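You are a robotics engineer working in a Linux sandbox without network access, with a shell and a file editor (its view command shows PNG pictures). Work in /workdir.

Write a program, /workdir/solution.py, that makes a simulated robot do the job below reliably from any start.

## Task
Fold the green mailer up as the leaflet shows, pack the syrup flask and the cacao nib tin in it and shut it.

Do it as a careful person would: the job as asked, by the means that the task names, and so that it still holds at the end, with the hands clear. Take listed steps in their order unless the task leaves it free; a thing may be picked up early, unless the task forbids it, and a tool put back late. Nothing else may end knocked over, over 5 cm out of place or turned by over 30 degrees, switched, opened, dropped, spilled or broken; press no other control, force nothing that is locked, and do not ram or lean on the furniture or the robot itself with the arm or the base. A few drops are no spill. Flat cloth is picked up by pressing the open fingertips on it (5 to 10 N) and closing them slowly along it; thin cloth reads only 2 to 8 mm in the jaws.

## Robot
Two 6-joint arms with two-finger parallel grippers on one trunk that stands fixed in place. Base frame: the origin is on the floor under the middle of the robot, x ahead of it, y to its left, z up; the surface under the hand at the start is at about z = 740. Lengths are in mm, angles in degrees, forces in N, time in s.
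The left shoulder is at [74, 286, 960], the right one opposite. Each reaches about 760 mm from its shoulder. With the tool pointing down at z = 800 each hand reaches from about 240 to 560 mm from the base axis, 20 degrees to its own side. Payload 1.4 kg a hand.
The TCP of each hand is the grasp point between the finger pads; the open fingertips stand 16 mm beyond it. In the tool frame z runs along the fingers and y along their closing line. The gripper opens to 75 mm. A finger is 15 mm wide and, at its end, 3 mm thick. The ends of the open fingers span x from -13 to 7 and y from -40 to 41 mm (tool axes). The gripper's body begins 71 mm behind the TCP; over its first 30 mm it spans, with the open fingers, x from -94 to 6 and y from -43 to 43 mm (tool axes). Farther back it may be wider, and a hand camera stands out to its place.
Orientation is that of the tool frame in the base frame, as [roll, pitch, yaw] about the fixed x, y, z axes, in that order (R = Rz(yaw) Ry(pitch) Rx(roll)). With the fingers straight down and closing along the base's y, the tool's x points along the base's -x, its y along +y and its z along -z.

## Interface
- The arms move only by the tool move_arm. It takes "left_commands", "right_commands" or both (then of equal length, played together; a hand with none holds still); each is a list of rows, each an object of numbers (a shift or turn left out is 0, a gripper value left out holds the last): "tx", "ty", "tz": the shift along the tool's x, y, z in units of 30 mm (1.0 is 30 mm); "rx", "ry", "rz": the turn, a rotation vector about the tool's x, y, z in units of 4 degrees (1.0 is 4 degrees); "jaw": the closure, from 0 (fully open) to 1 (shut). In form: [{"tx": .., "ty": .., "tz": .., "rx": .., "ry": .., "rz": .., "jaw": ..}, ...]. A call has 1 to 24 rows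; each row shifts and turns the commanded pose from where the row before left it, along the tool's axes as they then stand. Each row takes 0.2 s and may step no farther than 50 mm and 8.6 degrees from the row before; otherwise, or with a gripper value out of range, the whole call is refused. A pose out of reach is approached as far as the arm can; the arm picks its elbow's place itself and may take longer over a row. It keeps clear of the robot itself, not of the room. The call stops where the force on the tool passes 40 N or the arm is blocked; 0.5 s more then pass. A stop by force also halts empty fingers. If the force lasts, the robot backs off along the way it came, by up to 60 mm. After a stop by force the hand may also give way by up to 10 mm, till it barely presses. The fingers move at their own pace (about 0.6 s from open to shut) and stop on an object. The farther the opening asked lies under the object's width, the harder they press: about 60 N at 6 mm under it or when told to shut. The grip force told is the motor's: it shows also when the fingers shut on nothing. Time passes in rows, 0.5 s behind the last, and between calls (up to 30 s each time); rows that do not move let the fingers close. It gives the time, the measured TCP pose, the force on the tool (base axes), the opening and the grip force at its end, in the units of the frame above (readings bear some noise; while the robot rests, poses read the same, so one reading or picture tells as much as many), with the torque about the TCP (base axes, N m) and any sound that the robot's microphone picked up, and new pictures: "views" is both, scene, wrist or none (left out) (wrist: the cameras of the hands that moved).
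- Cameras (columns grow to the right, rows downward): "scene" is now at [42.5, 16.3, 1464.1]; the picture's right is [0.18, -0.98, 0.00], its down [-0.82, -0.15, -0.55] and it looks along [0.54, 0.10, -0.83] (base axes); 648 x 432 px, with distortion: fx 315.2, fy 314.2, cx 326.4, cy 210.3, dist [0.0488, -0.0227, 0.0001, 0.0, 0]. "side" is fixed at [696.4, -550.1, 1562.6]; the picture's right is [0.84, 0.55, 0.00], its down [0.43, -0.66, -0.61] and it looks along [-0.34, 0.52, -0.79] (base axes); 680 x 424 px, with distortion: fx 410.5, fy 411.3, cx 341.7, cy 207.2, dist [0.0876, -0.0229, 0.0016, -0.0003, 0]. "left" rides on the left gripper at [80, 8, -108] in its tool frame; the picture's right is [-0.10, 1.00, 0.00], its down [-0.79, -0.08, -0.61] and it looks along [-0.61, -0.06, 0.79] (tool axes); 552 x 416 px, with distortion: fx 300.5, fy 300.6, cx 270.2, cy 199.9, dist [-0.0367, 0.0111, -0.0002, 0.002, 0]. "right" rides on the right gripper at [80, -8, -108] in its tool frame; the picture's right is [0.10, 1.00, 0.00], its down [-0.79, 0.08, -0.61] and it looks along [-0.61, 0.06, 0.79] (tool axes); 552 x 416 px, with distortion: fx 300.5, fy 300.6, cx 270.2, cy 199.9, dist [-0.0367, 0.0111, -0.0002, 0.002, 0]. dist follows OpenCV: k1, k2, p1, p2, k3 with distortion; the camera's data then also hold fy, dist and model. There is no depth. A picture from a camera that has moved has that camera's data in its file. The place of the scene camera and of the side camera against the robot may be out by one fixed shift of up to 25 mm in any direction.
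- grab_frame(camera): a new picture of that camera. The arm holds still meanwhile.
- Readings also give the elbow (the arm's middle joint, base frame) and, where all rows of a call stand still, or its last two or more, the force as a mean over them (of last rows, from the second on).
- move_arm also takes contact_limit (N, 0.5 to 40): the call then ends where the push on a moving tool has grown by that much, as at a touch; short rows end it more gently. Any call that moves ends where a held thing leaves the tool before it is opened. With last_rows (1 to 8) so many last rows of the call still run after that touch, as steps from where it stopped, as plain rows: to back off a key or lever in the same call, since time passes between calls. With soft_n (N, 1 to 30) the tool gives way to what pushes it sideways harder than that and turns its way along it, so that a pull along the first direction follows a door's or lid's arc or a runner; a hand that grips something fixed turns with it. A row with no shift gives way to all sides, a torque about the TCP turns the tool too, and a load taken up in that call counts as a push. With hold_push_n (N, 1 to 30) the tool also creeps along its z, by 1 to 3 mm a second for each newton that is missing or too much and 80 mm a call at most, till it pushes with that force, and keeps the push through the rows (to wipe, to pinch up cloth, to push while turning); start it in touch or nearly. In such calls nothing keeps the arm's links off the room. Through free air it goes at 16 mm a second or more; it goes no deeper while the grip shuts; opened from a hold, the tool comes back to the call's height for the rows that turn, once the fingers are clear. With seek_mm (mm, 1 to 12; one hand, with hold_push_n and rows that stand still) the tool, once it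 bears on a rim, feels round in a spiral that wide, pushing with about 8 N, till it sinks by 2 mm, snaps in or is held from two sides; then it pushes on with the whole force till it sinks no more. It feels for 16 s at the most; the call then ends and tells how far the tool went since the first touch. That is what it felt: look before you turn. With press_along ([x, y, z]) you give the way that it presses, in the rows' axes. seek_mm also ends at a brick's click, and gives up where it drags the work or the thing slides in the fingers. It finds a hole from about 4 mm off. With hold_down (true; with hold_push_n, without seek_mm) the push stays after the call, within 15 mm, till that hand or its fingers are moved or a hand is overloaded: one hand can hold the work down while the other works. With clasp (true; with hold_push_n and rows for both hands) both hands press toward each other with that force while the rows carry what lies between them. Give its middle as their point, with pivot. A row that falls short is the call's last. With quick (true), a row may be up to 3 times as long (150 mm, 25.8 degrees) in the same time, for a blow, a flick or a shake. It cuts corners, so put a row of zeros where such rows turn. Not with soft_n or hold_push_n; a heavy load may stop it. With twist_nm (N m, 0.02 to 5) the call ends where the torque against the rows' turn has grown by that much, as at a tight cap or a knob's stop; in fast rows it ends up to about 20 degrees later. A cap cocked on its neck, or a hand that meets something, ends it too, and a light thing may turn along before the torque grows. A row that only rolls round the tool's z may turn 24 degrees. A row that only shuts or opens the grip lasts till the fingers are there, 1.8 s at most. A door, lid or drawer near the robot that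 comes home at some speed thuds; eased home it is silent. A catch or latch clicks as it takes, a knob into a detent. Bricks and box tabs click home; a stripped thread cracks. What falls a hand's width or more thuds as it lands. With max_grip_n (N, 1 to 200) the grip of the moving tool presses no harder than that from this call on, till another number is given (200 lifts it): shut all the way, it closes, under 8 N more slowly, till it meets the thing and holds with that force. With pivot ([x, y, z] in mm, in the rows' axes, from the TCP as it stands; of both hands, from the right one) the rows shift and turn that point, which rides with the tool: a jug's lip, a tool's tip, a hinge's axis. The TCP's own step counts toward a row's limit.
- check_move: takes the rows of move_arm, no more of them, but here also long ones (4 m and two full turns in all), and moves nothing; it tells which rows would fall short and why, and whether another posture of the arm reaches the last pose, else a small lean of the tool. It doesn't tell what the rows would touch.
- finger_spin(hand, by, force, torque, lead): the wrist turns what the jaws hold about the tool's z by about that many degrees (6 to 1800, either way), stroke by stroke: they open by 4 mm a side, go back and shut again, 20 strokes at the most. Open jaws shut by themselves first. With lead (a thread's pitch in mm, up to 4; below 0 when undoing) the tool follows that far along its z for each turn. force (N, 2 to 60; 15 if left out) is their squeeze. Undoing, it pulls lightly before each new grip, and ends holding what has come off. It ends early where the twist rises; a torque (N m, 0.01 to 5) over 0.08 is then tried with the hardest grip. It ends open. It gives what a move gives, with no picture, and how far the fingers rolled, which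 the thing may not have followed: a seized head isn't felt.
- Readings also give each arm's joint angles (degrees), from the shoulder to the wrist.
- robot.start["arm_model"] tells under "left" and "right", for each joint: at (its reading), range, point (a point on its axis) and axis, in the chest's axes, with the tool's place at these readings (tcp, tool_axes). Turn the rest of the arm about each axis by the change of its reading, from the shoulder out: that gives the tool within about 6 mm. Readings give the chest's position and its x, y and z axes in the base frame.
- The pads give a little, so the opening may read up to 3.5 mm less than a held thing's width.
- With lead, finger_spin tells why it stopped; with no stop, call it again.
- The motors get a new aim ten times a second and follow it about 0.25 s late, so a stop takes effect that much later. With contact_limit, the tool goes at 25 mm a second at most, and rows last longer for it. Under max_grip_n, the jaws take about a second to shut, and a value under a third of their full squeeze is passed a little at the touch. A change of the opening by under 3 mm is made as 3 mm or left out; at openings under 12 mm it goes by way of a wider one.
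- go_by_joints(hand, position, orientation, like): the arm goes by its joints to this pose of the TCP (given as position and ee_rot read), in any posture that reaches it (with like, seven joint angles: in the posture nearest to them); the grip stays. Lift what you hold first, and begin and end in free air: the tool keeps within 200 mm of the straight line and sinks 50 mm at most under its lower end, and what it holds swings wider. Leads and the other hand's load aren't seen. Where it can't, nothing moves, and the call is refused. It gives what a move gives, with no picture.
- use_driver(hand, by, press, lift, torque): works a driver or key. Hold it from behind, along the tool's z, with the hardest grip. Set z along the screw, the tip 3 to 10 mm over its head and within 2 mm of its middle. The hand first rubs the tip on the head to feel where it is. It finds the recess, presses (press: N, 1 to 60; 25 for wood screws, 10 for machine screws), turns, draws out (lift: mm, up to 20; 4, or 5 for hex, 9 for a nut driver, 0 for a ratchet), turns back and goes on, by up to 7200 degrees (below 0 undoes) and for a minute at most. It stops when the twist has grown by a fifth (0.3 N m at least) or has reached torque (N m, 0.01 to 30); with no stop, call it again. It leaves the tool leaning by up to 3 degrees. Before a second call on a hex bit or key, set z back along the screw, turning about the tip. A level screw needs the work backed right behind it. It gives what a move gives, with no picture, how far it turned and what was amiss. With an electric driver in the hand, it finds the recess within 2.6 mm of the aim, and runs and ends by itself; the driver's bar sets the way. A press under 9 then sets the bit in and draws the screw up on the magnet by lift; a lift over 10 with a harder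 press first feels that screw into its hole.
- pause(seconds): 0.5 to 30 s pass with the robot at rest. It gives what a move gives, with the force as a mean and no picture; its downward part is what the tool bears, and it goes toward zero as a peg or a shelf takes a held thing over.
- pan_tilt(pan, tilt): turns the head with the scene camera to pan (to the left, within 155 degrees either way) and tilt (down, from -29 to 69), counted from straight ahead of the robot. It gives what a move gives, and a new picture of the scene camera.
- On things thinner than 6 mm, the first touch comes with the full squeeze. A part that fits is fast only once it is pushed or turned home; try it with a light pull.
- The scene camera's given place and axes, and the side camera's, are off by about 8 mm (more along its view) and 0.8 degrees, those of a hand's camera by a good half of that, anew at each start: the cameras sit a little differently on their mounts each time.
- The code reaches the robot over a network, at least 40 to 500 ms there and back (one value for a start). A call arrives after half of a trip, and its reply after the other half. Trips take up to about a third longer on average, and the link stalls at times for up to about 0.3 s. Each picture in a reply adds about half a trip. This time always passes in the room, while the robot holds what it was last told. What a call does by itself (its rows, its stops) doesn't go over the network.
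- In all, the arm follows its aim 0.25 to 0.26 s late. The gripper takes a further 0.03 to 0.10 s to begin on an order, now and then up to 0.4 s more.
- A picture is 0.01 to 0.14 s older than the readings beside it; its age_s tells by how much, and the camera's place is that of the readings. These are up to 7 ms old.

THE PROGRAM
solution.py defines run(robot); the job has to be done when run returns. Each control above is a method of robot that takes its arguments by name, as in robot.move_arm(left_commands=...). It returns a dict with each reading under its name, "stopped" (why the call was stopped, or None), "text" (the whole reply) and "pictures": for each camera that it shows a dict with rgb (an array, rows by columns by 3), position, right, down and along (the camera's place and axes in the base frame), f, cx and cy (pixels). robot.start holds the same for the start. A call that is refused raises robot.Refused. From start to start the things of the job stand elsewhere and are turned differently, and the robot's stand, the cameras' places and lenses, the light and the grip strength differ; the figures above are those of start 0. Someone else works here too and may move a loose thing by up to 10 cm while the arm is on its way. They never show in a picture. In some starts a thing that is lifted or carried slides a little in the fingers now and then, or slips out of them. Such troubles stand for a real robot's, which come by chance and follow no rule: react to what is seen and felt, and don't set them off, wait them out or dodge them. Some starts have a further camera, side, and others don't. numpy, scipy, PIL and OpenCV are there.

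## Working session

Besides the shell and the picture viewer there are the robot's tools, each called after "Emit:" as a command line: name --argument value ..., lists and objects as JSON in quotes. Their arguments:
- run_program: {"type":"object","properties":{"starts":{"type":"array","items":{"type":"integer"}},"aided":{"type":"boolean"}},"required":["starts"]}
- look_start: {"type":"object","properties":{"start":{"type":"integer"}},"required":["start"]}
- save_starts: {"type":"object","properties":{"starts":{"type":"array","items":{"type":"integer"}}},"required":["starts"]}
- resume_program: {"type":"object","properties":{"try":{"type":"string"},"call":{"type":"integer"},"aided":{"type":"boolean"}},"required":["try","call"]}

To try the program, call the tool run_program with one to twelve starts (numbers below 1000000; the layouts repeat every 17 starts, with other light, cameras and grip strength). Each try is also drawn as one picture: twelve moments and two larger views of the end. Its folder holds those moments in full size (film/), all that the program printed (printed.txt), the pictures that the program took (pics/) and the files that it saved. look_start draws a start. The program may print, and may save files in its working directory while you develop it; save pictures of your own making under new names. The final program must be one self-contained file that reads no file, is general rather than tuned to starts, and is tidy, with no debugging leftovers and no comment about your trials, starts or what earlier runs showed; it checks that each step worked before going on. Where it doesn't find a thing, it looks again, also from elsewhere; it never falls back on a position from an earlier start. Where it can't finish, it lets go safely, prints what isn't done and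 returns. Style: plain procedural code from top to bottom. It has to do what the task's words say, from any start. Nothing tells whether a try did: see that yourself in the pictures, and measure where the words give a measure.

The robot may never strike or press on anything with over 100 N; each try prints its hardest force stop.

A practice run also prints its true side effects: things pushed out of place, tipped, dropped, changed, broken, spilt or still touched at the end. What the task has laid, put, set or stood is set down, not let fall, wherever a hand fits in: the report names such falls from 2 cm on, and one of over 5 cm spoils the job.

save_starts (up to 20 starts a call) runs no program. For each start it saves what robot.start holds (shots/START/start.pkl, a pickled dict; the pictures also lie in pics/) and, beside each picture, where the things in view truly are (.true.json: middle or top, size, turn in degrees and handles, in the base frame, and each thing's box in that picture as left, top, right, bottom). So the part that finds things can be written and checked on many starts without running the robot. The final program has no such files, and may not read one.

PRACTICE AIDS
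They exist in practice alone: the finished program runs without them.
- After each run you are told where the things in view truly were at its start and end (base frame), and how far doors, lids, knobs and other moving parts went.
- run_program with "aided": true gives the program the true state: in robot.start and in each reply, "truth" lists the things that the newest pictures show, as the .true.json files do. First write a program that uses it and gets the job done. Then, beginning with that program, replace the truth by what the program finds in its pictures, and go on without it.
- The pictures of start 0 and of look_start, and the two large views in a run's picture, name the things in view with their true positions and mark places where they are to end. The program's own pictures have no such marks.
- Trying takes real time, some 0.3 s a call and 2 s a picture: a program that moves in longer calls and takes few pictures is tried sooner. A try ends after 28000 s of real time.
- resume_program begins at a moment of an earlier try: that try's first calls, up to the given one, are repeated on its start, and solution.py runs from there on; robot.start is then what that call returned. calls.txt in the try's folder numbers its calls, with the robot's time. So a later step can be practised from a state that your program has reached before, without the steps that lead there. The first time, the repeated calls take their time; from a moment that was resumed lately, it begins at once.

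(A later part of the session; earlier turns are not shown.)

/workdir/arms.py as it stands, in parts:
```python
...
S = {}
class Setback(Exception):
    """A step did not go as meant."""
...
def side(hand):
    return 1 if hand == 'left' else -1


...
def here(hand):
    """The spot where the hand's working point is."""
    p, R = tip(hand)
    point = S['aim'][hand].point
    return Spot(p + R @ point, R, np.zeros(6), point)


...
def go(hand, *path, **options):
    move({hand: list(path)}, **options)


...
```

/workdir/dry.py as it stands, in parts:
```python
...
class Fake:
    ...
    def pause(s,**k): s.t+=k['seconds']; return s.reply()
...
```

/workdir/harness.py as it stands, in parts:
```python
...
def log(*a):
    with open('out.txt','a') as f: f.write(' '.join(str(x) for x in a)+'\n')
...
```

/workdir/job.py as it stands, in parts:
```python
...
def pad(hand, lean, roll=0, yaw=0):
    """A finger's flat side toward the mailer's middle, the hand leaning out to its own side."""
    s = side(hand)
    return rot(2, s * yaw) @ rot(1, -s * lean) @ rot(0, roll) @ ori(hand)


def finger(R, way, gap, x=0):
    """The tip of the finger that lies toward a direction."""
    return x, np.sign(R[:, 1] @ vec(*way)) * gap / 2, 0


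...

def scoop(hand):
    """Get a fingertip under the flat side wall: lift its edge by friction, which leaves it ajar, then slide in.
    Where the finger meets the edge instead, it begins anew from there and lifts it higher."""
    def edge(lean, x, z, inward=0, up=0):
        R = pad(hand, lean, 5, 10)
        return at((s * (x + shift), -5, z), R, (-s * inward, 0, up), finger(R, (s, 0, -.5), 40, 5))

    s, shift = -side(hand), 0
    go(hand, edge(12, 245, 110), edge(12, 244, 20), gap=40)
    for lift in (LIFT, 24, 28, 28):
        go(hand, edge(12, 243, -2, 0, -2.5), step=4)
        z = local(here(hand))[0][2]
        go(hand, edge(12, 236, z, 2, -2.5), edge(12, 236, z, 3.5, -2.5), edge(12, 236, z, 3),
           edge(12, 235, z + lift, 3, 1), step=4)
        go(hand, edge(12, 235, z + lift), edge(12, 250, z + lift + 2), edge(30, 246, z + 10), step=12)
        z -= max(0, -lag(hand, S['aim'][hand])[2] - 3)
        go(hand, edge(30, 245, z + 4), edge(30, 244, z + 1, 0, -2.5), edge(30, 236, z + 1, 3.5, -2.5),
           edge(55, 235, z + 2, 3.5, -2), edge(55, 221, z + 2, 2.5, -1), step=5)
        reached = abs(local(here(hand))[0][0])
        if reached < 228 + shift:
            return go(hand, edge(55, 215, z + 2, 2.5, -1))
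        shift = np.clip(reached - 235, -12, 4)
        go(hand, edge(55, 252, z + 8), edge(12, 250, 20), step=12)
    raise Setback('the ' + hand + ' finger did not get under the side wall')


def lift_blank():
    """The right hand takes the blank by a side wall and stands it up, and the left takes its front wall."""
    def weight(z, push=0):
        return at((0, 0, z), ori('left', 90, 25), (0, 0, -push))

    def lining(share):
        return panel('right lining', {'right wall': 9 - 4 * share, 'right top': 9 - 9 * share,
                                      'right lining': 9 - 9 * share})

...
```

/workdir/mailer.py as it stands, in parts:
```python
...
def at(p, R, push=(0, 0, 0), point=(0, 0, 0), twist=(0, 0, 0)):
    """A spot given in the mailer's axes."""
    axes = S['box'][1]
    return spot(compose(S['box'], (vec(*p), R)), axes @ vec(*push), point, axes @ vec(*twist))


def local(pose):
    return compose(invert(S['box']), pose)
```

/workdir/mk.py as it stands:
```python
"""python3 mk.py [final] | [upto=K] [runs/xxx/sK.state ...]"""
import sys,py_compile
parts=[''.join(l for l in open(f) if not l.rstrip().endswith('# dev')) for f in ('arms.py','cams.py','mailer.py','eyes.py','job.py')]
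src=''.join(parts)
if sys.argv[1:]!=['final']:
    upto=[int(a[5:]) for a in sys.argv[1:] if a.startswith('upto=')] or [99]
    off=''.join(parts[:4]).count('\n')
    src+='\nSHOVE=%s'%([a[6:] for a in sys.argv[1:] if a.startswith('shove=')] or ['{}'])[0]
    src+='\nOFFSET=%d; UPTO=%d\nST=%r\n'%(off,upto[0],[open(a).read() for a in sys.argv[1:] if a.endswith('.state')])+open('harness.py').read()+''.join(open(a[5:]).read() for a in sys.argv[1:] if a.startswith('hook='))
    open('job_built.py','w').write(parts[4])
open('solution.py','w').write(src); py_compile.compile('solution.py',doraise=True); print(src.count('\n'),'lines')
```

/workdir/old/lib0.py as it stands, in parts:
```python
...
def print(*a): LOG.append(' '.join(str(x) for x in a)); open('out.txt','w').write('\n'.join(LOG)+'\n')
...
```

```bash
cd /workdir && grep -E "scoop" runs/052_start186/out.txt | head -30 | cut -c1-170; echo; grep -E "scoop" runs/064_start186/out.txt | head -24 | cut -c1-170; echo;  grep -E "scoop" runs/061_start191/out.txt | head -24 | cut -c1-170
```

```text
53 t112 scoop:223 r(247 -5 22) lag(-3 0 -2) F(0 1 1) o40 | 
54 t114 scoop:225 r(247 -7 2) lag(-4 2 -4) F(1 -2 8) o40 | 
55 t117 scoop:227 r(236 -6 17) lag(-1 1 1) F(3 0 0) o40 | Rlin=2 Rtop=3 Rwal=4
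56 t119 scoop:229 r(247 -7 3) lag(-3 2 0) F(1 -2 4) o40 | Rtop=1 Rwal=0
57 t121 scoop:231 r(232 -6 4) lag(-11 1 0) F(9 -1 4) o40 | box=(302 2 741 -87 0) Rlin=0
58 t124 scoop:234 r(252 -7 18) lag(-2 2 2) F(1 -2 1) o40 | 
59 t126 scoop:225 r(247 -6 2) lag(-4 1 -4) F(1 -1 10) o40 | 
60 t128 scoop:227 r(231 -6 18) lag(4 1 0) F(1 0 -2) o40 | Rlin=2 Rwal=5
61 t130 scoop:229 r(248 -7 3) lag(-4 2 0) F(2 0 7) o40 | Rwal=0
62 t133 scoop:231 r(230 -10 4) lag(-9 5 0) F(9 -2 4) o40 | box=(302 4 741 -87 0) Rlin=0
63 t136 scoop:234 r(251 -6 20) lag(-1 1 0) F(0 -2 1) o40 | 
64 t137 scoop:225 r(246 -6 2) lag(-3 1 -4) F(2 -1 11) o40 | 
65 t140 scoop:227 r(229 -5 18) lag(6 0 0) F(1 -1 0) o40 | Rlin=2 Rwal=5
66 t142 scoop:229 r(248 -7 3) lag(-4 2 0) F(2 0 8) o40 | Rwal=0
67 t144 scoop:231 r(229 -7 4) lag(-8 2 0) F(6 0 4) o40 | box=(302 5 741 -87 0) Rlin=0
68 t147 scoop:234 r(253 -6 19) lag(-3 1 1) F(0 0 0) o40 | 
69 t148 scoop:225 r(247 -7 2) lag(-4 2 -4) F(1 -1 8) o40 | 
70 t151 scoop:227 r(227 -5 20) lag(8 0 -1) F(0 0 -2) o40 | 
71 t153 scoop:229 r(248 -7 3) lag(-4 2 0) F(1 -1 6) o40 | 
72 t156 scoop:231 r(229 -5 5) lag(-8 0 0) F(8 -1 2) o40 | 
73 t158 scoop:234 r(252 -7 18) lag(-2 2 2) F(0 0 0) o40 | 
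96 t196 scoop:223 r(246 -5 23) lag(-2 0 -3) F(1 -1 2) o40 | 
97 t197 scoop:225 r(247 -8 2) lag(-4 3 -4) F(1 -2 8) o40 | 
98 t200 scoop:227 r(236 -7 18) lag(-1 2 0) F(2 1 -1) o40 | Rlin=2 Rwal=4
99 t202 scoop:229 r(249 -7 3) lag(-5 2 0) F(0 -1 6) o40 | Rwal=0
100 t205 scoop:231 r(234 -7 4) lag(-13 2 0) F(10 -1 6) o40 | box=(303 7 741 -87 0) Rlin=0
101 t207 scoop:234 r(253 -7 19) lag(-3 2 1) F(0 0 -2) o40 | 
102 t209 scoop:225 r(247 -6 2) lag(-4 1 -4) F(1 -1 7) o40 | 
103 t212 scoop:227 r(232 -7 19) lag(3 2 -1) F(2 0 0) o40 | Rlin=2 Rwal=5
104 t214 scoop:229 r(248 -7 3) lag(-4 2 0) F(0 -2 4) o40 | Rwal=0

63 t111 scoop:224 r(246 -4 22) lag(-2 -1 -2) F(1 0 0) o40 | 
64 t113 scoop:226 r(245 -6 2) lag(-2 1 -4) F(2 0 7) o40 | 
65 t116 scoop:228 r(234 -6 28) lag(1 1 1) F(2 1 -1) o40 | Rlin=4 Rtop=4 Rwal=6
66 t118 scoop:230 r(246 -4 14) lag(0 -1 -1) F(-1 1 0) o40 | Rlin=1 Rtop=0 Rwal=0
67 t121 scoop:232 r(232 -7 4) lag(-11 2 0) F(9 -2 6) o40 | box=(304 2 741 -87 0)
68 t124 scoop:238 r(248 -7 18) lag(-1 2 2) F(1 -1 -1) o40 | 
69 t125 scoop:226 r(243 -6 3) lag(-3 1 -5) F(1 1 9) o40 | 
70 t128 scoop:228 r(229 -5 25) lag(3 0 1) F(2 1 -1) o40 | Rlin=3 Rtop=4 Rwal=6
71 t130 scoop:230 r(243 -4 14) lag(0 -1 -1) F(-1 0 0) o40 | Rlin=1 Rtop=0 Rwal=0
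72 t133 scoop:232 r(229 -5 4) lag(-11 0 0) F(8 -1 5) o40 | box=(304 5 741 -87 0)
73 t136 scoop:238 r(244 -6 18) lag(0 1 2) F(0 1 -1) o40 | 
74 t138 scoop:226 r(240 -5 2) lag(-3 0 -4) F(2 -1 8) o40 | 
75 t141 scoop:228 r(225 -3 30) lag(4 -2 1) F(2 1 0) o40 | Rlin=4 Rtop=4 Rwal=7
76 t143 scoop:230 r(239 -4 14) lag(1 -1 -1) F(0 0 0) o40 | Rlin=0 Rtop=0 Rwal=0
77 t146 scoop:232 r(224 -5 4) lag(-10 0 0) F(10 -2 6) o40 | box=(304 9 741 -87 0)
78 t148 scoop:238 r(240 -6 18) lag(-1 1 2) F(0 -1 0) o40 | 
79 t150 scoop:226 r(236 -6 2) lag(-3 1 -4) F(1 -1 11) o40 | 
80 t153 scoop:228 r(221 -4 29) lag(3 -1 1) F(2 -1 -1) o40 | Rlin=4 Rtop=4 Rwal=7
81 t155 scoop:230 r(235 -3 13) lag(0 -2 -1) F(-1 1 0) o40 | Rlin=1 Rtop=0 Rwal=0
82 t158 scoop:232 r(221 -6 4) lag(-11 1 0) F(10 -3 7) o40 | box=(305 13 741 -87 0)
83 t161 scoop:238 r(238 -5 18) lag(0 0 2) F(0 -2 -1) o40 | 
112 t202 scoop:224 r(245 -4 22) lag(-1 -1 -2) F(1 0 0) o40 | 
113 t204 scoop:226 r(245 -6 2) lag(-2 1 -4) F(1 -2 6) o40 | 
114 t207 scoop:228 r(234 -6 27) lag(1 1 2) F(2 0 0) o40 | Rlin=4 Rtop=4 Rwal=6

47 t106 scoop:223 r(247 -2 23) lag(-3 -3 -3) F(0 0 1) o40 | 
48 t108 scoop:225 r(246 -4 2) lag(-3 -1 -4) F(1 -1 7) o40 | 
49 t110 scoop:227 r(235 -8 18) lag(0 3 1) F(4 -2 0) o40 | Rlin=2 Rtop=3 Rwal=4
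50 t113 scoop:229 r(247 -6 2) lag(-3 1 1) F(2 -1 7) o40 | Rtop=1 Rwal=0
51 t115 scoop:231 r(219 -9 3) lag(2 4 1) F(1 0 -1) o40 | Rwal=4
52 t116 scoop:233 r(214 -8 3) lag(1 3 1) F(2 0 -1) o40 | Rtop=3
109 t262 scoop:223 r(246 -4 23) lag(-2 -1 -3) F(1 -2 0) o40 | 
110 t264 scoop:225 r(245 -5 1) lag(-2 0 -3) F(2 1 6) o40 | 
111 t267 scoop:227 r(234 -8 17) lag(1 3 0) F(2 -1 -1) o40 | Rlin=0 Rtop=1 Rwal=8
112 t269 scoop:229 r(245 -6 2) lag(-1 1 0) F(2 -1 4) o40 | Rwal=6
113 t272 scoop:231 r(216 -10 3) lag(5 5 0) F(1 2 -1) o40 | 
114 t273 scoop:233 r(211 -11 3) lag(4 6 0) F(1 0 -1) o40 | Rwal=8
174 t394 scoop:223 l(-246 -4 23) lag(2 -1 -3) F(0 0 1) o40 | 
175 t396 scoop:225 l(-245 -9 1) lag(2 4 -3) F(-1 1 5) o40 | box=(386 6 742 -90 0)
176 t399 scoop:227 l(-238 -11 15) lag(3 6 2) F(-4 -1 0) o41 | box=(386 6 741 -90 0) Llin=2 Ltop=2 Lwal=3
177 t402 scoop:229 l(-246 -6 2) lag(2 1 0) F(-1 0 5) o40 | box=(386 6 742 -90 0) Lwal=0
178 t404 scoop:231 l(-219 -7 3) lag(-2 2 -1) F(-2 0 1) o40 | box=(386 5 742 -90 0) Lwal=4
179 t405 scoop:233 l(-212 -7 4) lag(-3 2 -1) F(-2 1 0) o40 | 
```

```bash
cd /workdir && cat > hooks/ajar.py <<'E'

def edge_height():
    a={t['name'][13:]:t['now'] for t in S['reply'].get('truth',[]) if 'now' in t}
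    w,t,l=(np.radians(a.get('right '+n,np.nan)) for n in ('outer wall','wall top','inner wall'))
    return '%.1f (%.1f %.1f %.1f)'%(69.1*np.sin(w)+6.7*np.sin(w+t)+67.5*np.sin(w+t+l),*np.degrees([w,t,l]))
def scoop(hand):
    s=-side(hand)
    def edge(lean, x, z, inward=0, up=0):
        R = pad(hand, lean, 5, 10)
        return at((s * x, -5, z), R, (-s * inward, 0, up), finger(R, (s, 0, -.5), 40, 5))
    go(hand, edge(12, 245, 110), edge(12, 244, 20), gap=40)
    for lift,low in ((6,6),(9,9),(12,12),(16,16),(16,7),(24,24),(24,7),(16,16),(9,9)):
        go(hand, edge(12, 243, -2, 0, -2.5), step=5)
        z = local(here(hand))[0][2]
        go(hand, edge(12, 236, z, 2, -2.5), edge(12, 236, z, 3.5, -2.5), edge(12, 236, z, 3),
           edge(12, 235, z + lift, 3, 1), step=4)
        S['reply']=S['robot'].pause(seconds=.5) if 0 else S['reply']
        up=edge_height()
        if low<lift: go(hand, edge(12, 235, z + low, 3), step=3)
        mid=edge_height()
        go(hand, edge(12, 235, z + low), edge(12, 250, z + low+2), edge(30, 246, z + 10), step=12)
        log('AJAR',lift,low,'up',up,'mid',mid,'rest',edge_height())
        go(hand, edge(12, 250, 20), step=12)
    raise SystemError('end')
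E
python3 - <<'E'
import re
src=open('job.py').read(); old=open('bak/061/job.py').read()
a=lambda s:s[s.index('def scoop(hand)'):s.index('def lift_blank()')]
open('/tmp/scoop_064.py','w').write(a(src))
open('job.py','w').write(src.replace(a(src),a(old)))
E
python3 mk.py upto=3 hook=hooks/ajar.py
```

```text
1895 lines
```

Emit:
run_program --starts '[186,177]' --aided true

```text
start 186: the program ran to its end; ended at 177 s after 101 calls; force stops 0; side effects: kit box is still touched; picture: runs/065_start186/film.png
truly, at the start (base frame, mm): green mailer middle [284.0, -37.0, 741.0], turned -105.0 degrees; syrup flask middle [445.0, 237.0, 751.0], turned 8.0 degrees; green mailer inside top [288.0, -38.0, 743.0], turned -105.0 degrees; cacao nib tin middle [347.0, -378.0, 750.0], turned 17.0 degrees; green mailer left outer wall middle [317.0, 87.0, 741.0], turned to -0.0 degrees (shut 90.0, open 0.0); green mailer left wall top middle [326.0, 123.0, 741.0], turned to 0.0 degrees (shut 90.0, open 0.0); green mailer right back ear middle [341.0, -171.0, 741.0], turned to 0.0 degrees (shut 90.0, open 0.0); green mailer left inner wall middle [336.0, 159.0, 741.0], turned to 0.0 degrees (shut 90.0, open 0.0); green mailer left back ear middle [400.0, 51.0, 741.0], turned to 0.0 degrees (shut 90.0, open 0.0); green mailer left front ear middle [227.0, 97.0, 741.0], turned to -0.0 degrees (shut 90.0, open 0.0); green mailer right wall top middle [242.0, -198.0, 741.0], turned to 0.0 degrees (shut 90.0, open 0.0); green mailer right outer wall middle [251.0, -161.0, 741.0], turned to -0.0 degrees (shut 90.0, open 0.0); green mailer right lid wing middle [431.0, -187.0, 741.0], turned to 0.0 degrees (shut 90.0, open 0.0); green mailer right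 inner wall middle [232.0, -234.0, 741.0], turned to 0.0 degrees (shut 90.0, open 0.0); green mailer back wall middle [372.0, -60.0, 741.0], turned to -0.0 degrees (shut 90.0, open 0.0); green mailer front wall middle [196.0, -14.0, 741.0], turned to 0.0 degrees (shut 90.0, open 0.0)
truly, at the end (base frame, mm): green mailer middle [301.0, -3.0, 741.0], turned -88.0 degrees; syrup flask middle [445.0, 421.0, 751.0], turned 36.0 degrees; green mailer inside top [305.0, -3.0, 743.0], turned -88.0 degrees; cacao nib tin middle [350.0, -423.0, 750.0], turned 9.0 degrees; green mailer right inner wall middle [309.0, -206.0, 743.0], turned to 1.1 degrees (shut 90.0, open 0.0); green mailer right wall top middle [308.0, -168.0, 742.0], turned to 1.2 degrees (shut 90.0, open 0.0); green mailer front wall middle [210.0, -6.0, 742.0], turned to 0.0 degrees (shut 90.0, open 0.0); green mailer back wall middle [392.0, 1.0, 741.0], turned to 0.0 degrees (shut 90.0, open 0.0); green mailer right outer wall middle [306.0, -131.0, 742.0], turned to 0.1 degrees (shut 90.0, open 0.0); green mailer left outer wall middle [296.0, 125.0, 741.0], turned to -0.0 degrees (shut 90.0, open 0.0); green mailer left back ear middle [386.0, 116.0, 742.0], turned to 0.0 degrees (shut 90.0, open 0.0); green mailer left front ear middle [207.0, 109.0, 742.0], turned to 0.0 degrees (shut 90.0, open 0.0); green mailer right back ear middle [395.0, -114.0, 742.0], turned to 0.0 degrees (shut 90.0, open 0.0); green mailer right front ear middle [216.0, -121.0, 742.0], turned to 0.0 degrees (shut 90.0, open 0.0); green mailer left wall top middle [294.0, 163.0, 742.0], turned to 0.1 degrees (shut 90.0, open 0.0); green mailer lid middle [481.0, 4.0, 741.0], turned to -0.0 degrees (shut 90.0, open 0.0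)
truly, parts that move: green mailer left outer wall turns from 90 (shut) to 0 (open) degrees: -0 at the start, -0 to -0 on the way, -0 at the end; green mailer left wall top turns from 90 (shut) to 0 (open) degrees: 0 at the start, 0 to 0.1 on the way, 0.1 at the end; green mailer right back ear turns from 90 (shut) to 0 (open) degrees: 0 at the start, 0 to 0 on the way, 0 at the end; green mailer left inner wall turns from 90 (shut) to 0 (open) degrees: 0 at the start, 0 to 0 on the way, -0 at the end; green mailer left back ear turns from 90 (shut) to 0 (open) degrees: 0 at the start, 0 to 0 on the way, 0 at the end; green mailer left front ear turns from 90 (shut) to 0 (open) degrees: -0 at the start, -0 to -0 on the way, 0 at the end; green mailer right wall top turns from 90 (shut) to 0 (open) degrees: 0 at the start, 0 to 4.4 on the way, 1.2 at the end; green mailer right outer wall turns from 90 (shut) to 0 (open) degrees: -0 at the start, -0 to 6.3 on the way, 0.1 at the end
CRASH

start 177: the program ran to its end; ended at 198 s after 101 calls; force stops 0; side effects: kit box is still touched; picture: runs/065_start177/film.png
truly, at the start (base frame, mm): green mailer middle [277.0, -43.0, 741.0], turned -84.0 degrees; syrup flask middle [414.0, 305.0, 751.0], turned 117.0 degrees; green mailer inside top [281.0, -42.0, 743.0], turned -84.0 degrees; cacao nib tin middle [386.0, -382.0, 750.0], turned 68.0 degrees; green mailer left back ear middle [355.0, 81.0, 741.0], turned to 0.0 degrees (shut 90.0, open 0.0); green mailer right back ear middle [378.0, -148.0, 741.0], turned to 0.0 degrees (shut 90.0, open 0.0); green mailer left wall top middle [260.0, 122.0, 741.0], turned to 0.0 degrees (shut 90.0, open 0.0); green mailer left outer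 wall middle [264.0, 85.0, 741.0], turned to -0.0 degrees (shut 90.0, open 0.0); green mailer right wall top middle [294.0, -208.0, 741.0], turned to 0.0 degrees (shut 90.0, open 0.0); green mailer right outer wall middle [290.0, -170.0, 741.0], turned to -0.0 degrees (shut 90.0, open 0.0); green mailer left inner wall middle [257.0, 159.0, 741.0], turned to 0.0 degrees (shut 90.0, open 0.0); green mailer right inner wall middle [298.0, -245.0, 741.0], turned to 0.0 degrees (shut 90.0, open 0.0); green mailer left lid wing middle [446.0, 83.0, 741.0], turned to 0.0 degrees (shut 90.0, open 0.0); green mailer right lid wing middle [468.0, -131.0, 741.0], turned to 0.0 degrees (shut 90.0, open 0.0); green mailer left front ear middle [176.0, 63.0, 741.0], turned to -0.0 degrees (shut 90.0, open 0.0); green mailer right front ear middle [200.0, -166.0, 741.0], turned to -0.0 degrees (shut 90.0, open 0.0)
truly, at the end (base frame, mm): green mailer middle [308.0, -6.0, 741.0], turned -84.0 degrees; syrup flask middle [417.0, 424.0, 751.0], turned 136.0 degrees; green mailer inside top [312.0, -6.0, 743.0], turned -84.0 degrees; cacao nib tin middle [388.0, -424.0, 750.0], turned 62.0 degrees; green mailer right inner wall middle [329.0, -208.0, 743.0], turned to 0.8 degrees (shut 90.0, open 0.0); green mailer right wall top middle [325.0, -171.0, 742.0], turned to 1.0 degrees (shut 90.0, open 0.0); green mailer back wall middle [399.0, 3.0, 741.0], turned to 0.0 degrees (shut 90.0, open 0.0); green mailer front wall middle [218.0, -15.0, 742.0], turned to 0.0 degrees (shut 90.0, open 0.0); green mailer right outer wall middle [321.0, -134.0, 742.0], turned to 0.3 degrees (shut 90.0, open 0.0); green mailer left outer wall middle [295.0, 121.0, 741.0], turned to -0.0 degrees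 (shut 90.0, open 0.0); green mailer left back ear middle [386.0, 117.0, 742.0], turned to 0.0 degrees (shut 90.0, open 0.0); green mailer left front ear middle [208.0, 99.0, 742.0], turned to 0.0 degrees (shut 90.0, open 0.0); green mailer right back ear middle [409.0, -112.0, 742.0], turned to 0.0 degrees (shut 90.0, open 0.0); green mailer right front ear middle [231.0, -130.0, 742.0], turned to 0.0 degrees (shut 90.0, open 0.0); green mailer left wall top middle [292.0, 159.0, 742.0], turned to 0.1 degrees (shut 90.0, open 0.0); green mailer lid middle [488.0, 12.0, 741.0], turned to -0.0 degrees (shut 90.0, open 0.0)
truly, parts that move: green mailer left back ear turns from 90 (shut) to 0 (open) degrees: 0 at the start, 0 to 0 on the way, 0 at the end; green mailer right back ear turns from 90 (shut) to 0 (open) degrees: 0 at the start, 0 to 0 on the way, 0 at the end; green mailer left wall top turns from 90 (shut) to 0 (open) degrees: 0 at the start, 0 to 0.2 on the way, 0.1 at the end; green mailer left outer wall turns from 90 (shut) to 0 (open) degrees: -0 at the start, -0 to -0 on the way, -0 at the end; green mailer right wall top turns from 90 (shut) to 0 (open) degrees: 0 at the start, 0 to 4.3 on the way, 1 at the end; green mailer right outer wall turns from 90 (shut) to 0 (open) degrees: -0 at the start, -0 to 6.6 on the way, 0.3 at the end; green mailer left inner wall turns from 90 (shut) to 0 (open) degrees: 0 at the start, 0 to 0 on the way, -0 at the end; green mailer right inner wall turns from 90 (shut) to 0 (open) degrees: 0 at the start, 0 to 3.9 on the way, 0.8 at the end
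CRASH
```

```bash
cd /workdir && grep -h AJAR runs/065_start186/out.txt; echo; grep -h AJAR runs/065_start177/out.txt
```

```text
AJAR 6 6 up 5.0 (1.7 0.4 0.2) mid 5.0 (1.7 0.4 0.2) rest 1.9 (0.4 0.4 0.3)
AJAR 9 9 up 8.9 (2.5 1.2 0.9) mid 8.9 (2.5 1.2 0.9) rest 3.4 (0.3 1.2 0.9)
AJAR 12 12 up 14.0 (3.3 2.5 2.2) mid 14.0 (3.3 2.5 2.2) rest 3.1 (0.2 1.0 1.1)
AJAR 16 16 up 16.7 (4.2 2.7 2.3) mid 16.7 (4.2 2.7 2.3) rest 2.2 (-0.0 0.8 1.0)
AJAR 16 7 up 16.8 (4.1 2.8 2.5) mid 11.3 (1.9 2.8 2.5) rest 3.6 (0.3 1.1 1.2)
AJAR 24 24 up 26.0 (6.3 4.4 4.0) mid 26.0 (6.3 4.4 4.0) rest 1.2 (0.0 0.4 0.6)
AJAR 24 7 up 24.7 (6.1 4.1 3.7) mid 10.5 (0.4 4.0 3.7) rest 3.6 (0.5 0.9 1.0)
AJAR 16 16 up 18.5 (4.7 2.9 2.6) mid 18.5 (4.7 2.9 2.6) rest 2.1 (-0.0 0.8 0.9)
AJAR 9 9 up 9.7 (2.7 1.3 1.1) mid 9.7 (2.7 1.3 1.1) rest 3.1 (0.1 1.2 1.1)

AJAR 6 6 up 4.0 (1.5 0.2 0.0) mid 4.0 (1.5 0.2 0.0) rest 1.6 (0.5 0.2 0.1)
AJAR 9 9 up 7.7 (2.3 0.9 0.7) mid 7.7 (2.3 0.9 0.7) rest 2.7 (0.3 0.9 0.7)
AJAR 12 12 up 12.3 (3.3 1.8 1.5) mid 12.3 (3.3 1.8 1.5) rest 3.3 (0.2 1.1 1.2)
AJAR 16 16 up 16.5 (4.4 2.4 2.1) mid 16.5 (4.4 2.4 2.1) rest 2.3 (-0.0 0.9 1.0)
AJAR 16 7 up 15.8 (4.1 2.4 2.1) mid 10.1 (1.8 2.4 2.1) rest 4.2 (0.5 1.2 1.2)
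AJAR 24 24 up 26.5 (6.6 4.3 3.9) mid 26.5 (6.6 4.3 3.9) rest 1.4 (0.0 0.5 0.6)
AJAR 24 7 up 23.2 (5.8 3.7 3.4) mid 8.4 (0.2 3.2 3.2) rest 4.0 (0.6 1.0 1.0)
AJAR 16 16 up 18.0 (4.6 2.8 2.5) mid 18.0 (4.6 2.8 2.5) rest 2.2 (-0.0 0.8 1.0)
AJAR 9 9 up 8.2 (2.4 1.0 0.8) mid 8.2 (2.4 1.0 0.8) rest 3.0 (0.3 1.0 0.8)
```

```bash
cd /workdir && python3 - <<'E'
src=open('job.py').read()
a=lambda s:s[s.index('def scoop(hand)'):s.index('def lift_blank()')]
new='''def scoop(hand):
    """Get a fingertip under the flat side wall: its edge, lifted by friction and let down gently, stays ajar.
    Where the finger meets the edge instead, it begins anew from there."""
    def edge(lean, x, z, inward=0, up=0):
        R = pad(hand, lean, 5, 10)
        return at((s * (x + shift), -5, z), R, (-s * inward, 0, up), finger(R, (s, 0, -.5), 40, 5))

    s, shift = -side(hand), 0
    go(hand, edge(12, 245, 110), edge(12, 244, 20), gap=40)
    for _ in range(4):
        go(hand, edge(12, 243, -2, 0, -2.5), step=5)
        z = local(here(hand))[0][2]
        go(hand, edge(12, 236, z, 2, -2.5), edge(12, 236, z, 3.5, -2.5), edge(12, 236, z, 3),
           edge(12, 235, z + 16, 3, 1), edge(12, 235, z + 16, 3), edge(12, 235, z + 6, 3), step=3.5)
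        go(hand, edge(12, 235, z + 6), edge(12, 250, z + 9), edge(30, 246, z + 8), edge(30, 244, z + 1, 0, -2.5),
           step=10)
        go(hand, edge(30, 236, z + 1, 3.5, -2.5), edge(55, 235, z + 2, 3.5, -2), edge(55, 221, z + 2, 2.5, -1), step=5)
        reached = abs(local(here(hand))[0][0])
        if reached < 228 + shift:
            return go(hand, edge(55, 215, z + 2, 2.5, -1))
        shift = np.clip(reached - 234, -6, 3)
        go(hand, edge(55, 252, z + 8), edge(12, 250, 20), step=12)
    raise Setback('the ' + hand + ' finger did not get under the side wall')


'''
open('job.py','w').write(src.replace(a(src),new))
E
python3 mk.py; mkdir -p bak/066; cp arms.py cams.py eyes.py mailer.py job.py harness.py bak/066/; python3 -c "print([(n,n%17) for n in (186,177,102,193,205,206,207,208,209,210,211,212)])"
```

```text
1873 lines
[(186, 16), (177, 7), (102, 0), (193, 6), (205, 1), (206, 2), (207, 3), (208, 4), (209, 5), (210, 6), (211, 7), (212, 8)]
```

Emit:
run_program --starts '[186,177,102,205,206,207,208,209,210,212,213,214]' --aided true

```text
start 186: the program ran to its end; ended at 597 s after 337 calls; force stops 0; side effects: none; picture: runs/066_start186/film.png
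truly, at the start (base frame, mm): green mailer middle [284.0, -37.0, 741.0], turned -105.0 degrees; syrup flask middle [445.0, 237.0, 751.0], turned 8.0 degrees; green mailer inside top [288.0, -38.0, 743.0], turned -105.0 degrees; cacao nib tin middle [347.0, -378.0, 750.0], turned 17.0 degrees; green mailer left outer wall middle [317.0, 87.0, 741.0], turned to -0.0 degrees (shut 90.0, open 0.0); green mailer left wall top middle [326.0, 123.0, 741.0], turned to 0.0 degrees (shut 90.0, open 0.0); green mailer right back ear middle [341.0, -171.0, 741.0], turned to 0.0 degrees (shut 90.0, open 0.0); green mailer left inner wall middle [336.0, 159.0, 741.0], turned to 0.0 degrees (shut 90.0, open 0.0); green mailer left back ear middle [400.0, 51.0, 741.0], turned to 0.0 degrees (shut 90.0, open 0.0); green mailer left front ear middle [227.0, 97.0, 741.0], turned to -0.0 degrees (shut 90.0, open 0.0); green mailer right wall top middle [242.0, -198.0, 741.0], turned to 0.0 degrees (shut 90.0, open 0.0); green mailer right outer wall middle [251.0, -161.0, 741.0], turned to -0.0 degrees (shut 90.0, open 0.0); green mailer right lid wing middle [431.0, -187.0, 741.0], turned to 0.0 degrees (shut 90.0, open 0.0); green mailer right inner wall middle [232.0, -234.0, 741.0], turned to 0.0 degrees (shut 90.0, open 0.0); green mailer back wall middle [372.0, -60.0, 741.0], turned to -0.0 degrees (shut 90.0, open 0.0); green mailer front wall middle [196.0, -14.0, 741.0], turned to 0.0 degrees (shut 90.0, open 0.0)
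truly, at the end (base frame, mm): green mailer middle [378.0, -5.0, 741.0], turned -91.0 degrees; syrup flask middle [407.0, -15.0, 754.0], turned -91.0 degrees; green mailer inside top [382.0, -5.0, 743.0], turned -91.0 degrees; cacao nib tin middle [406.0, -9.0, 775.0], turned 89.0 degrees; green mailer right wall top middle [376.0, -95.0, 810.0], turned to 90.7 degrees (shut 90.0, open 0.0); green mailer left wall top middle [380.0, 85.0, 810.0], turned to 91.4 degrees (shut 90.0, open 0.0); green mailer right front ear middle [345.0, -95.0, 775.0], turned to 89.5 degrees (shut 90.0, open 0.0); green mailer left front ear middle [349.0, 86.0, 775.0], turned to 89.5 degrees (shut 90.0, open 0.0); green mailer right outer wall middle [376.0, -99.0, 776.0], turned to 89.6 degrees (shut 90.0, open 0.0); green mailer left outer wall middle [381.0, 88.0, 776.0], turned to 89.6 degrees (shut 90.0, open 0.0); green mailer right inner wall middle [376.0, -92.0, 776.0], turned to 88.7 degrees (shut 90.0, open 0.0); green mailer right lid wing middle [378.0, -86.0, 783.0], turned to 92.3 degrees (shut 90.0, open 0.0); green mailer left inner wall middle [380.0, 81.0, 776.0], turned to 88.0 degrees (shut 90.0, open 0.0); green mailer left lid wing middle [382.0, 76.0, 783.0], turned to 92.3 degrees (shut 90.0, open 0.0); green mailer right back ear middle [407.0, -96.0, 774.0], turned to 89.5 degrees (shut 90.0, open 0.0); green mailer left back ear middle [411.0, 84.0, 774.0], turned to 89.5 degrees (shut 90.0, open 0.0)
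truly, parts that move: green mailer left outer wall turns from 90 (shut) to 0 (open) degrees: -0 at the start, -1.6 to 90.4 on the way, 89.6 at the end; green mailer left wall top turns from 90 (shut) to 0 (open) degrees: 0 at the start, 0 to 99.4 on the way, 91.4 at the end; green mailer right back ear turns from 90 (shut) to 0 (open) degrees: 0 at the start, -0.9 to 163.1 on the way, 89.5 at the end; green mailer left inner wall turns from 90 (shut) to 0 (open) degrees: 0 at the start, 0 to 109.1 on the way, 88 at the end; green mailer left back ear turns from 90 (shut) to 0 (open) degrees: 0 at the start, -0.8 to 161.2 on the way, 89.5 at the end; green mailer left front ear turns from 90 (shut) to 0 (open) degrees: -0 at the start, -1.7 to 165.7 on the way, 89.5 at the end; green mailer right wall top turns from 90 (shut) to 0 (open) degrees: 0 at the start, -4.5 to 96.2 on the way, 90.7 at the end; green mailer right outer wall turns from 90 (shut) to 0 (open) degrees: -0 at the start, -0.5 to 121.7 on the way, 89.6 at the end
The mailer is folded, packed and shut.

start 177: the program ran to its end; ended at 718 s after 364 calls; force stops 0; side effects: none; picture: runs/066_start177/film.png
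truly, at the start (base frame, mm): green mailer middle [277.0, -43.0, 741.0], turned -84.0 degrees; syrup flask middle [414.0, 305.0, 751.0], turned 117.0 degrees; green mailer inside top [281.0, -42.0, 743.0], turned -84.0 degrees; cacao nib tin middle [386.0, -382.0, 750.0], turned 68.0 degrees; green mailer left back ear middle [355.0, 81.0, 741.0], turned to 0.0 degrees (shut 90.0, open 0.0); green mailer right back ear middle [378.0, -148.0, 741.0], turned to 0.0 degrees (shut 90.0, open 0.0); green mailer left wall top middle [260.0, 122.0, 741.0], turned to 0.0 degrees (shut 90.0, open 0.0); green mailer left outer wall middle [264.0, 85.0, 741.0], turned to -0.0 degrees (shut 90.0, open 0.0); green mailer right wall top middle [294.0, -208.0, 741.0], turned to 0.0 degrees (shut 90.0, open 0.0); green mailer right outer wall middle [290.0, -170.0, 741.0], turned to -0.0 degrees (shut 90.0, open 0.0); green mailer left inner wall middle [257.0, 159.0, 741.0], turned to 0.0 degrees (shut 90.0, open 0.0); green mailer right inner wall middle [298.0, -245.0, 741.0], turned to 0.0 degrees (shut 90.0, open 0.0); green mailer left lid wing middle [446.0, 83.0, 741.0], turned to 0.0 degrees (shut 90.0, open 0.0); green mailer right lid wing middle [468.0, -131.0, 741.0], turned to 0.0 degrees (shut 90.0, open 0.0); green mailer left front ear middle [176.0, 63.0, 741.0], turned to -0.0 degrees (shut 90.0, open 0.0); green mailer right front ear middle [200.0, -166.0, 741.0], turned to -0.0 degrees (shut 90.0, open 0.0)
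truly, at the end (base frame, mm): green mailer middle [388.0, -3.0, 741.0], turned -90.0 degrees; syrup flask middle [417.0, 6.0, 754.0], turned 90.0 degrees; green mailer inside top [392.0, -3.0, 743.0], turned -90.0 degrees; green mailer right wall top middle [389.0, -94.0, 810.0], turned to 90.7 degrees (shut 90.0, open 0.0); green mailer left wall top middle [388.0, 87.0, 810.0], turned to 91.4 degrees (shut 90.0, open 0.0); green mailer right front ear middle [357.0, -94.0, 775.0], turned to 89.5 degrees (shut 90.0, open 0.0); green mailer left front ear middle [356.0, 86.0, 775.0], turned to 89.5 degrees (shut 90.0, open 0.0); green mailer right outer wall middle [389.0, -97.0, 776.0], turned to 89.6 degrees (shut 90.0, open 0.0); green mailer left outer wall middle [388.0, 90.0, 776.0], turned to 89.6 degrees (shut 90.0, open 0.0); green mailer right inner wall middle [389.0, -90.0, 776.0], turned to 88.7 degrees (shut 90.0, open 0.0); green mailer right lid wing middle [390.0, -84.0, 783.0], turned to 92.7 degrees (shut 90.0, open 0.0); green mailer left inner wall middle [388.0, 83.0, 776.0], turned to 88.0 degrees (shut 90.0, open 0.0); green mailer left lid wing middle [390.0, 77.0, 783.0], turned to 93.1 degrees (shut 90.0, open 0.0); green mailer right back ear middle [420.0, -93.0, 774.0], turned to 89.5 degrees (shut 90.0, open 0.0); green mailer left back ear middle [419.0, 87.0, 774.0], turned to 89.5 degrees (shut 90.0, open 0.0); green mailer lid middle [389.0, -3.0, 808.0], turned to 91.3 degrees (shut 90.0, open 0.0)
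truly, parts that move: green mailer left back ear turns from 90 (shut) to 0 (open) degrees: 0 at the start, -0.7 to 162.9 on the way, 89.5 at the end; green mailer right back ear turns from 90 (shut) to 0 (open) degrees: 0 at the start, -1 to 161.6 on the way, 89.5 at the end; green mailer left wall top turns from 90 (shut) to 0 (open) degrees: 0 at the start, 0 to 99.5 on the way, 91.4 at the end; green mailer left outer wall turns from 90 (shut) to 0 (open) degrees: -0 at the start, -1.7 to 90.4 on the way, 89.6 at the end; green mailer right wall top turns from 90 (shut) to 0 (open) degrees: 0 at the start, -2.9 to 95.4 on the way, 90.7 at the end; green mailer right outer wall turns from 90 (shut) to 0 (open) degrees: -0 at the start, -0.2 to 119.9 on the way, 89.6 at the end; green mailer left inner wall turns from 90 (shut) to 0 (open) degrees: 0 at the start, 0 to 107.6 on the way, 88 at the end; green mailer right inner wall turns from 90 (shut) to 0 (open) degrees: 0 at the start, -3.6 to 109.2 on the way, 88.7 at the end
The mailer is folded, packed and shut.

start 102: the program ran to its end; ended at 750 s after 441 calls; force stops 0; side effects: none; picture: runs/066_start102/film.png
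truly, at the start (base frame, mm): green mailer middle [317.0, -108.0, 741.0], turned -82.0 degrees; syrup flask middle [333.0, 226.0, 751.0], turned 20.0 degrees; green mailer inside top [321.0, -107.0, 743.0], turned -82.0 degrees; cacao nib tin middle [545.0, -312.0, 750.0], turned -115.0 degrees; green mailer left inner wall middle [288.0, 93.0, 741.0], turned to 0.0 degrees (shut 90.0, open 0.0); green mailer left wall top middle [293.0, 56.0, 741.0], turned to 0.0 degrees (shut 90.0, open 0.0); green mailer left outer wall middle [299.0, 19.0, 741.0], turned to -0.0 degrees (shut 90.0, open 0.0); green mailer left front ear middle [212.0, -7.0, 741.0], turned to -0.0 degrees (shut 90.0, open 0.0); green mailer left back ear middle [389.0, 19.0, 741.0], turned to 0.0 degrees (shut 90.0, open 0.0); green mailer front wall middle [228.0, -121.0, 741.0], turned to 0.0 degrees (shut 90.0, open 0.0); green mailer left lid wing middle [480.0, 25.0, 741.0], turned to 0.0 degrees (shut 90.0, open 0.0); green mailer back wall middle [408.0, -95.0, 741.0], turned to -0.0 degrees (shut 90.0, open 0.0); green mailer right inner wall middle [347.0, -309.0, 741.0], turned to 0.0 degrees (shut 90.0, open 0.0); green mailer right wall top middle [342.0, -272.0, 741.0], turned to 0.0 degrees (shut 90.0, open 0.0); green mailer lid middle [496.0, -82.0, 741.0], turned to -0.0 degrees (shut 90.0, open 0.0); green mailer right front ear middle [246.0, -235.0, 741.0], turned to -0.0 degrees (shut 90.0, open 0.0)
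truly, at the end (base frame, mm): green mailer middle [381.0, -5.0, 741.0], turned -92.0 degrees; syrup flask middle [409.0, -10.0, 754.0], turned -92.0 degrees; cacao nib tin middle [409.0, -11.0, 775.0], turned -92.0 degrees; green mailer left wall top middle [385.0, 86.0, 810.0], turned to 92.0 degrees (shut 90.0, open 0.0); green mailer right wall top middle [378.0, -95.0, 810.0], turned to 91.1 degrees (shut 90.0, open 0.0); green mailer left front ear middle [353.0, 87.0, 775.0], turned to 89.5 degrees (shut 90.0, open 0.0); green mailer right front ear middle [346.0, -94.0, 775.0], turned to 89.5 degrees (shut 90.0, open 0.0); green mailer left outer wall middle [385.0, 89.0, 776.0], turned to 89.6 degrees (shut 90.0, open 0.0); green mailer right outer wall middle [378.0, -98.0, 776.0], turned to 89.6 degrees (shut 90.0, open 0.0); green mailer left inner wall middle [385.0, 82.0, 776.0], turned to 87.4 degrees (shut 90.0, open 0.0); green mailer left lid wing middle [386.0, 76.0, 783.0], turned to 92.7 degrees (shut 90.0, open 0.0); green mailer right inner wall middle [378.0, -91.0, 776.0], turned to 88.3 degrees (shut 90.0, open 0.0); green mailer right lid wing middle [380.0, -86.0, 783.0], turned to 92.4 degrees (shut 90.0, open 0.0); green mailer left back ear middle [415.0, 84.0, 774.0], turned to 89.5 degrees (shut 90.0, open 0.0); green mailer right back ear middle [409.0, -96.0, 774.0], turned to 89.5 degrees (shut 90.0, open 0.0); green mailer lid middle [382.0, -5.0, 808.0], turned to 91.3 degrees (shut 90.0, open 0.0)
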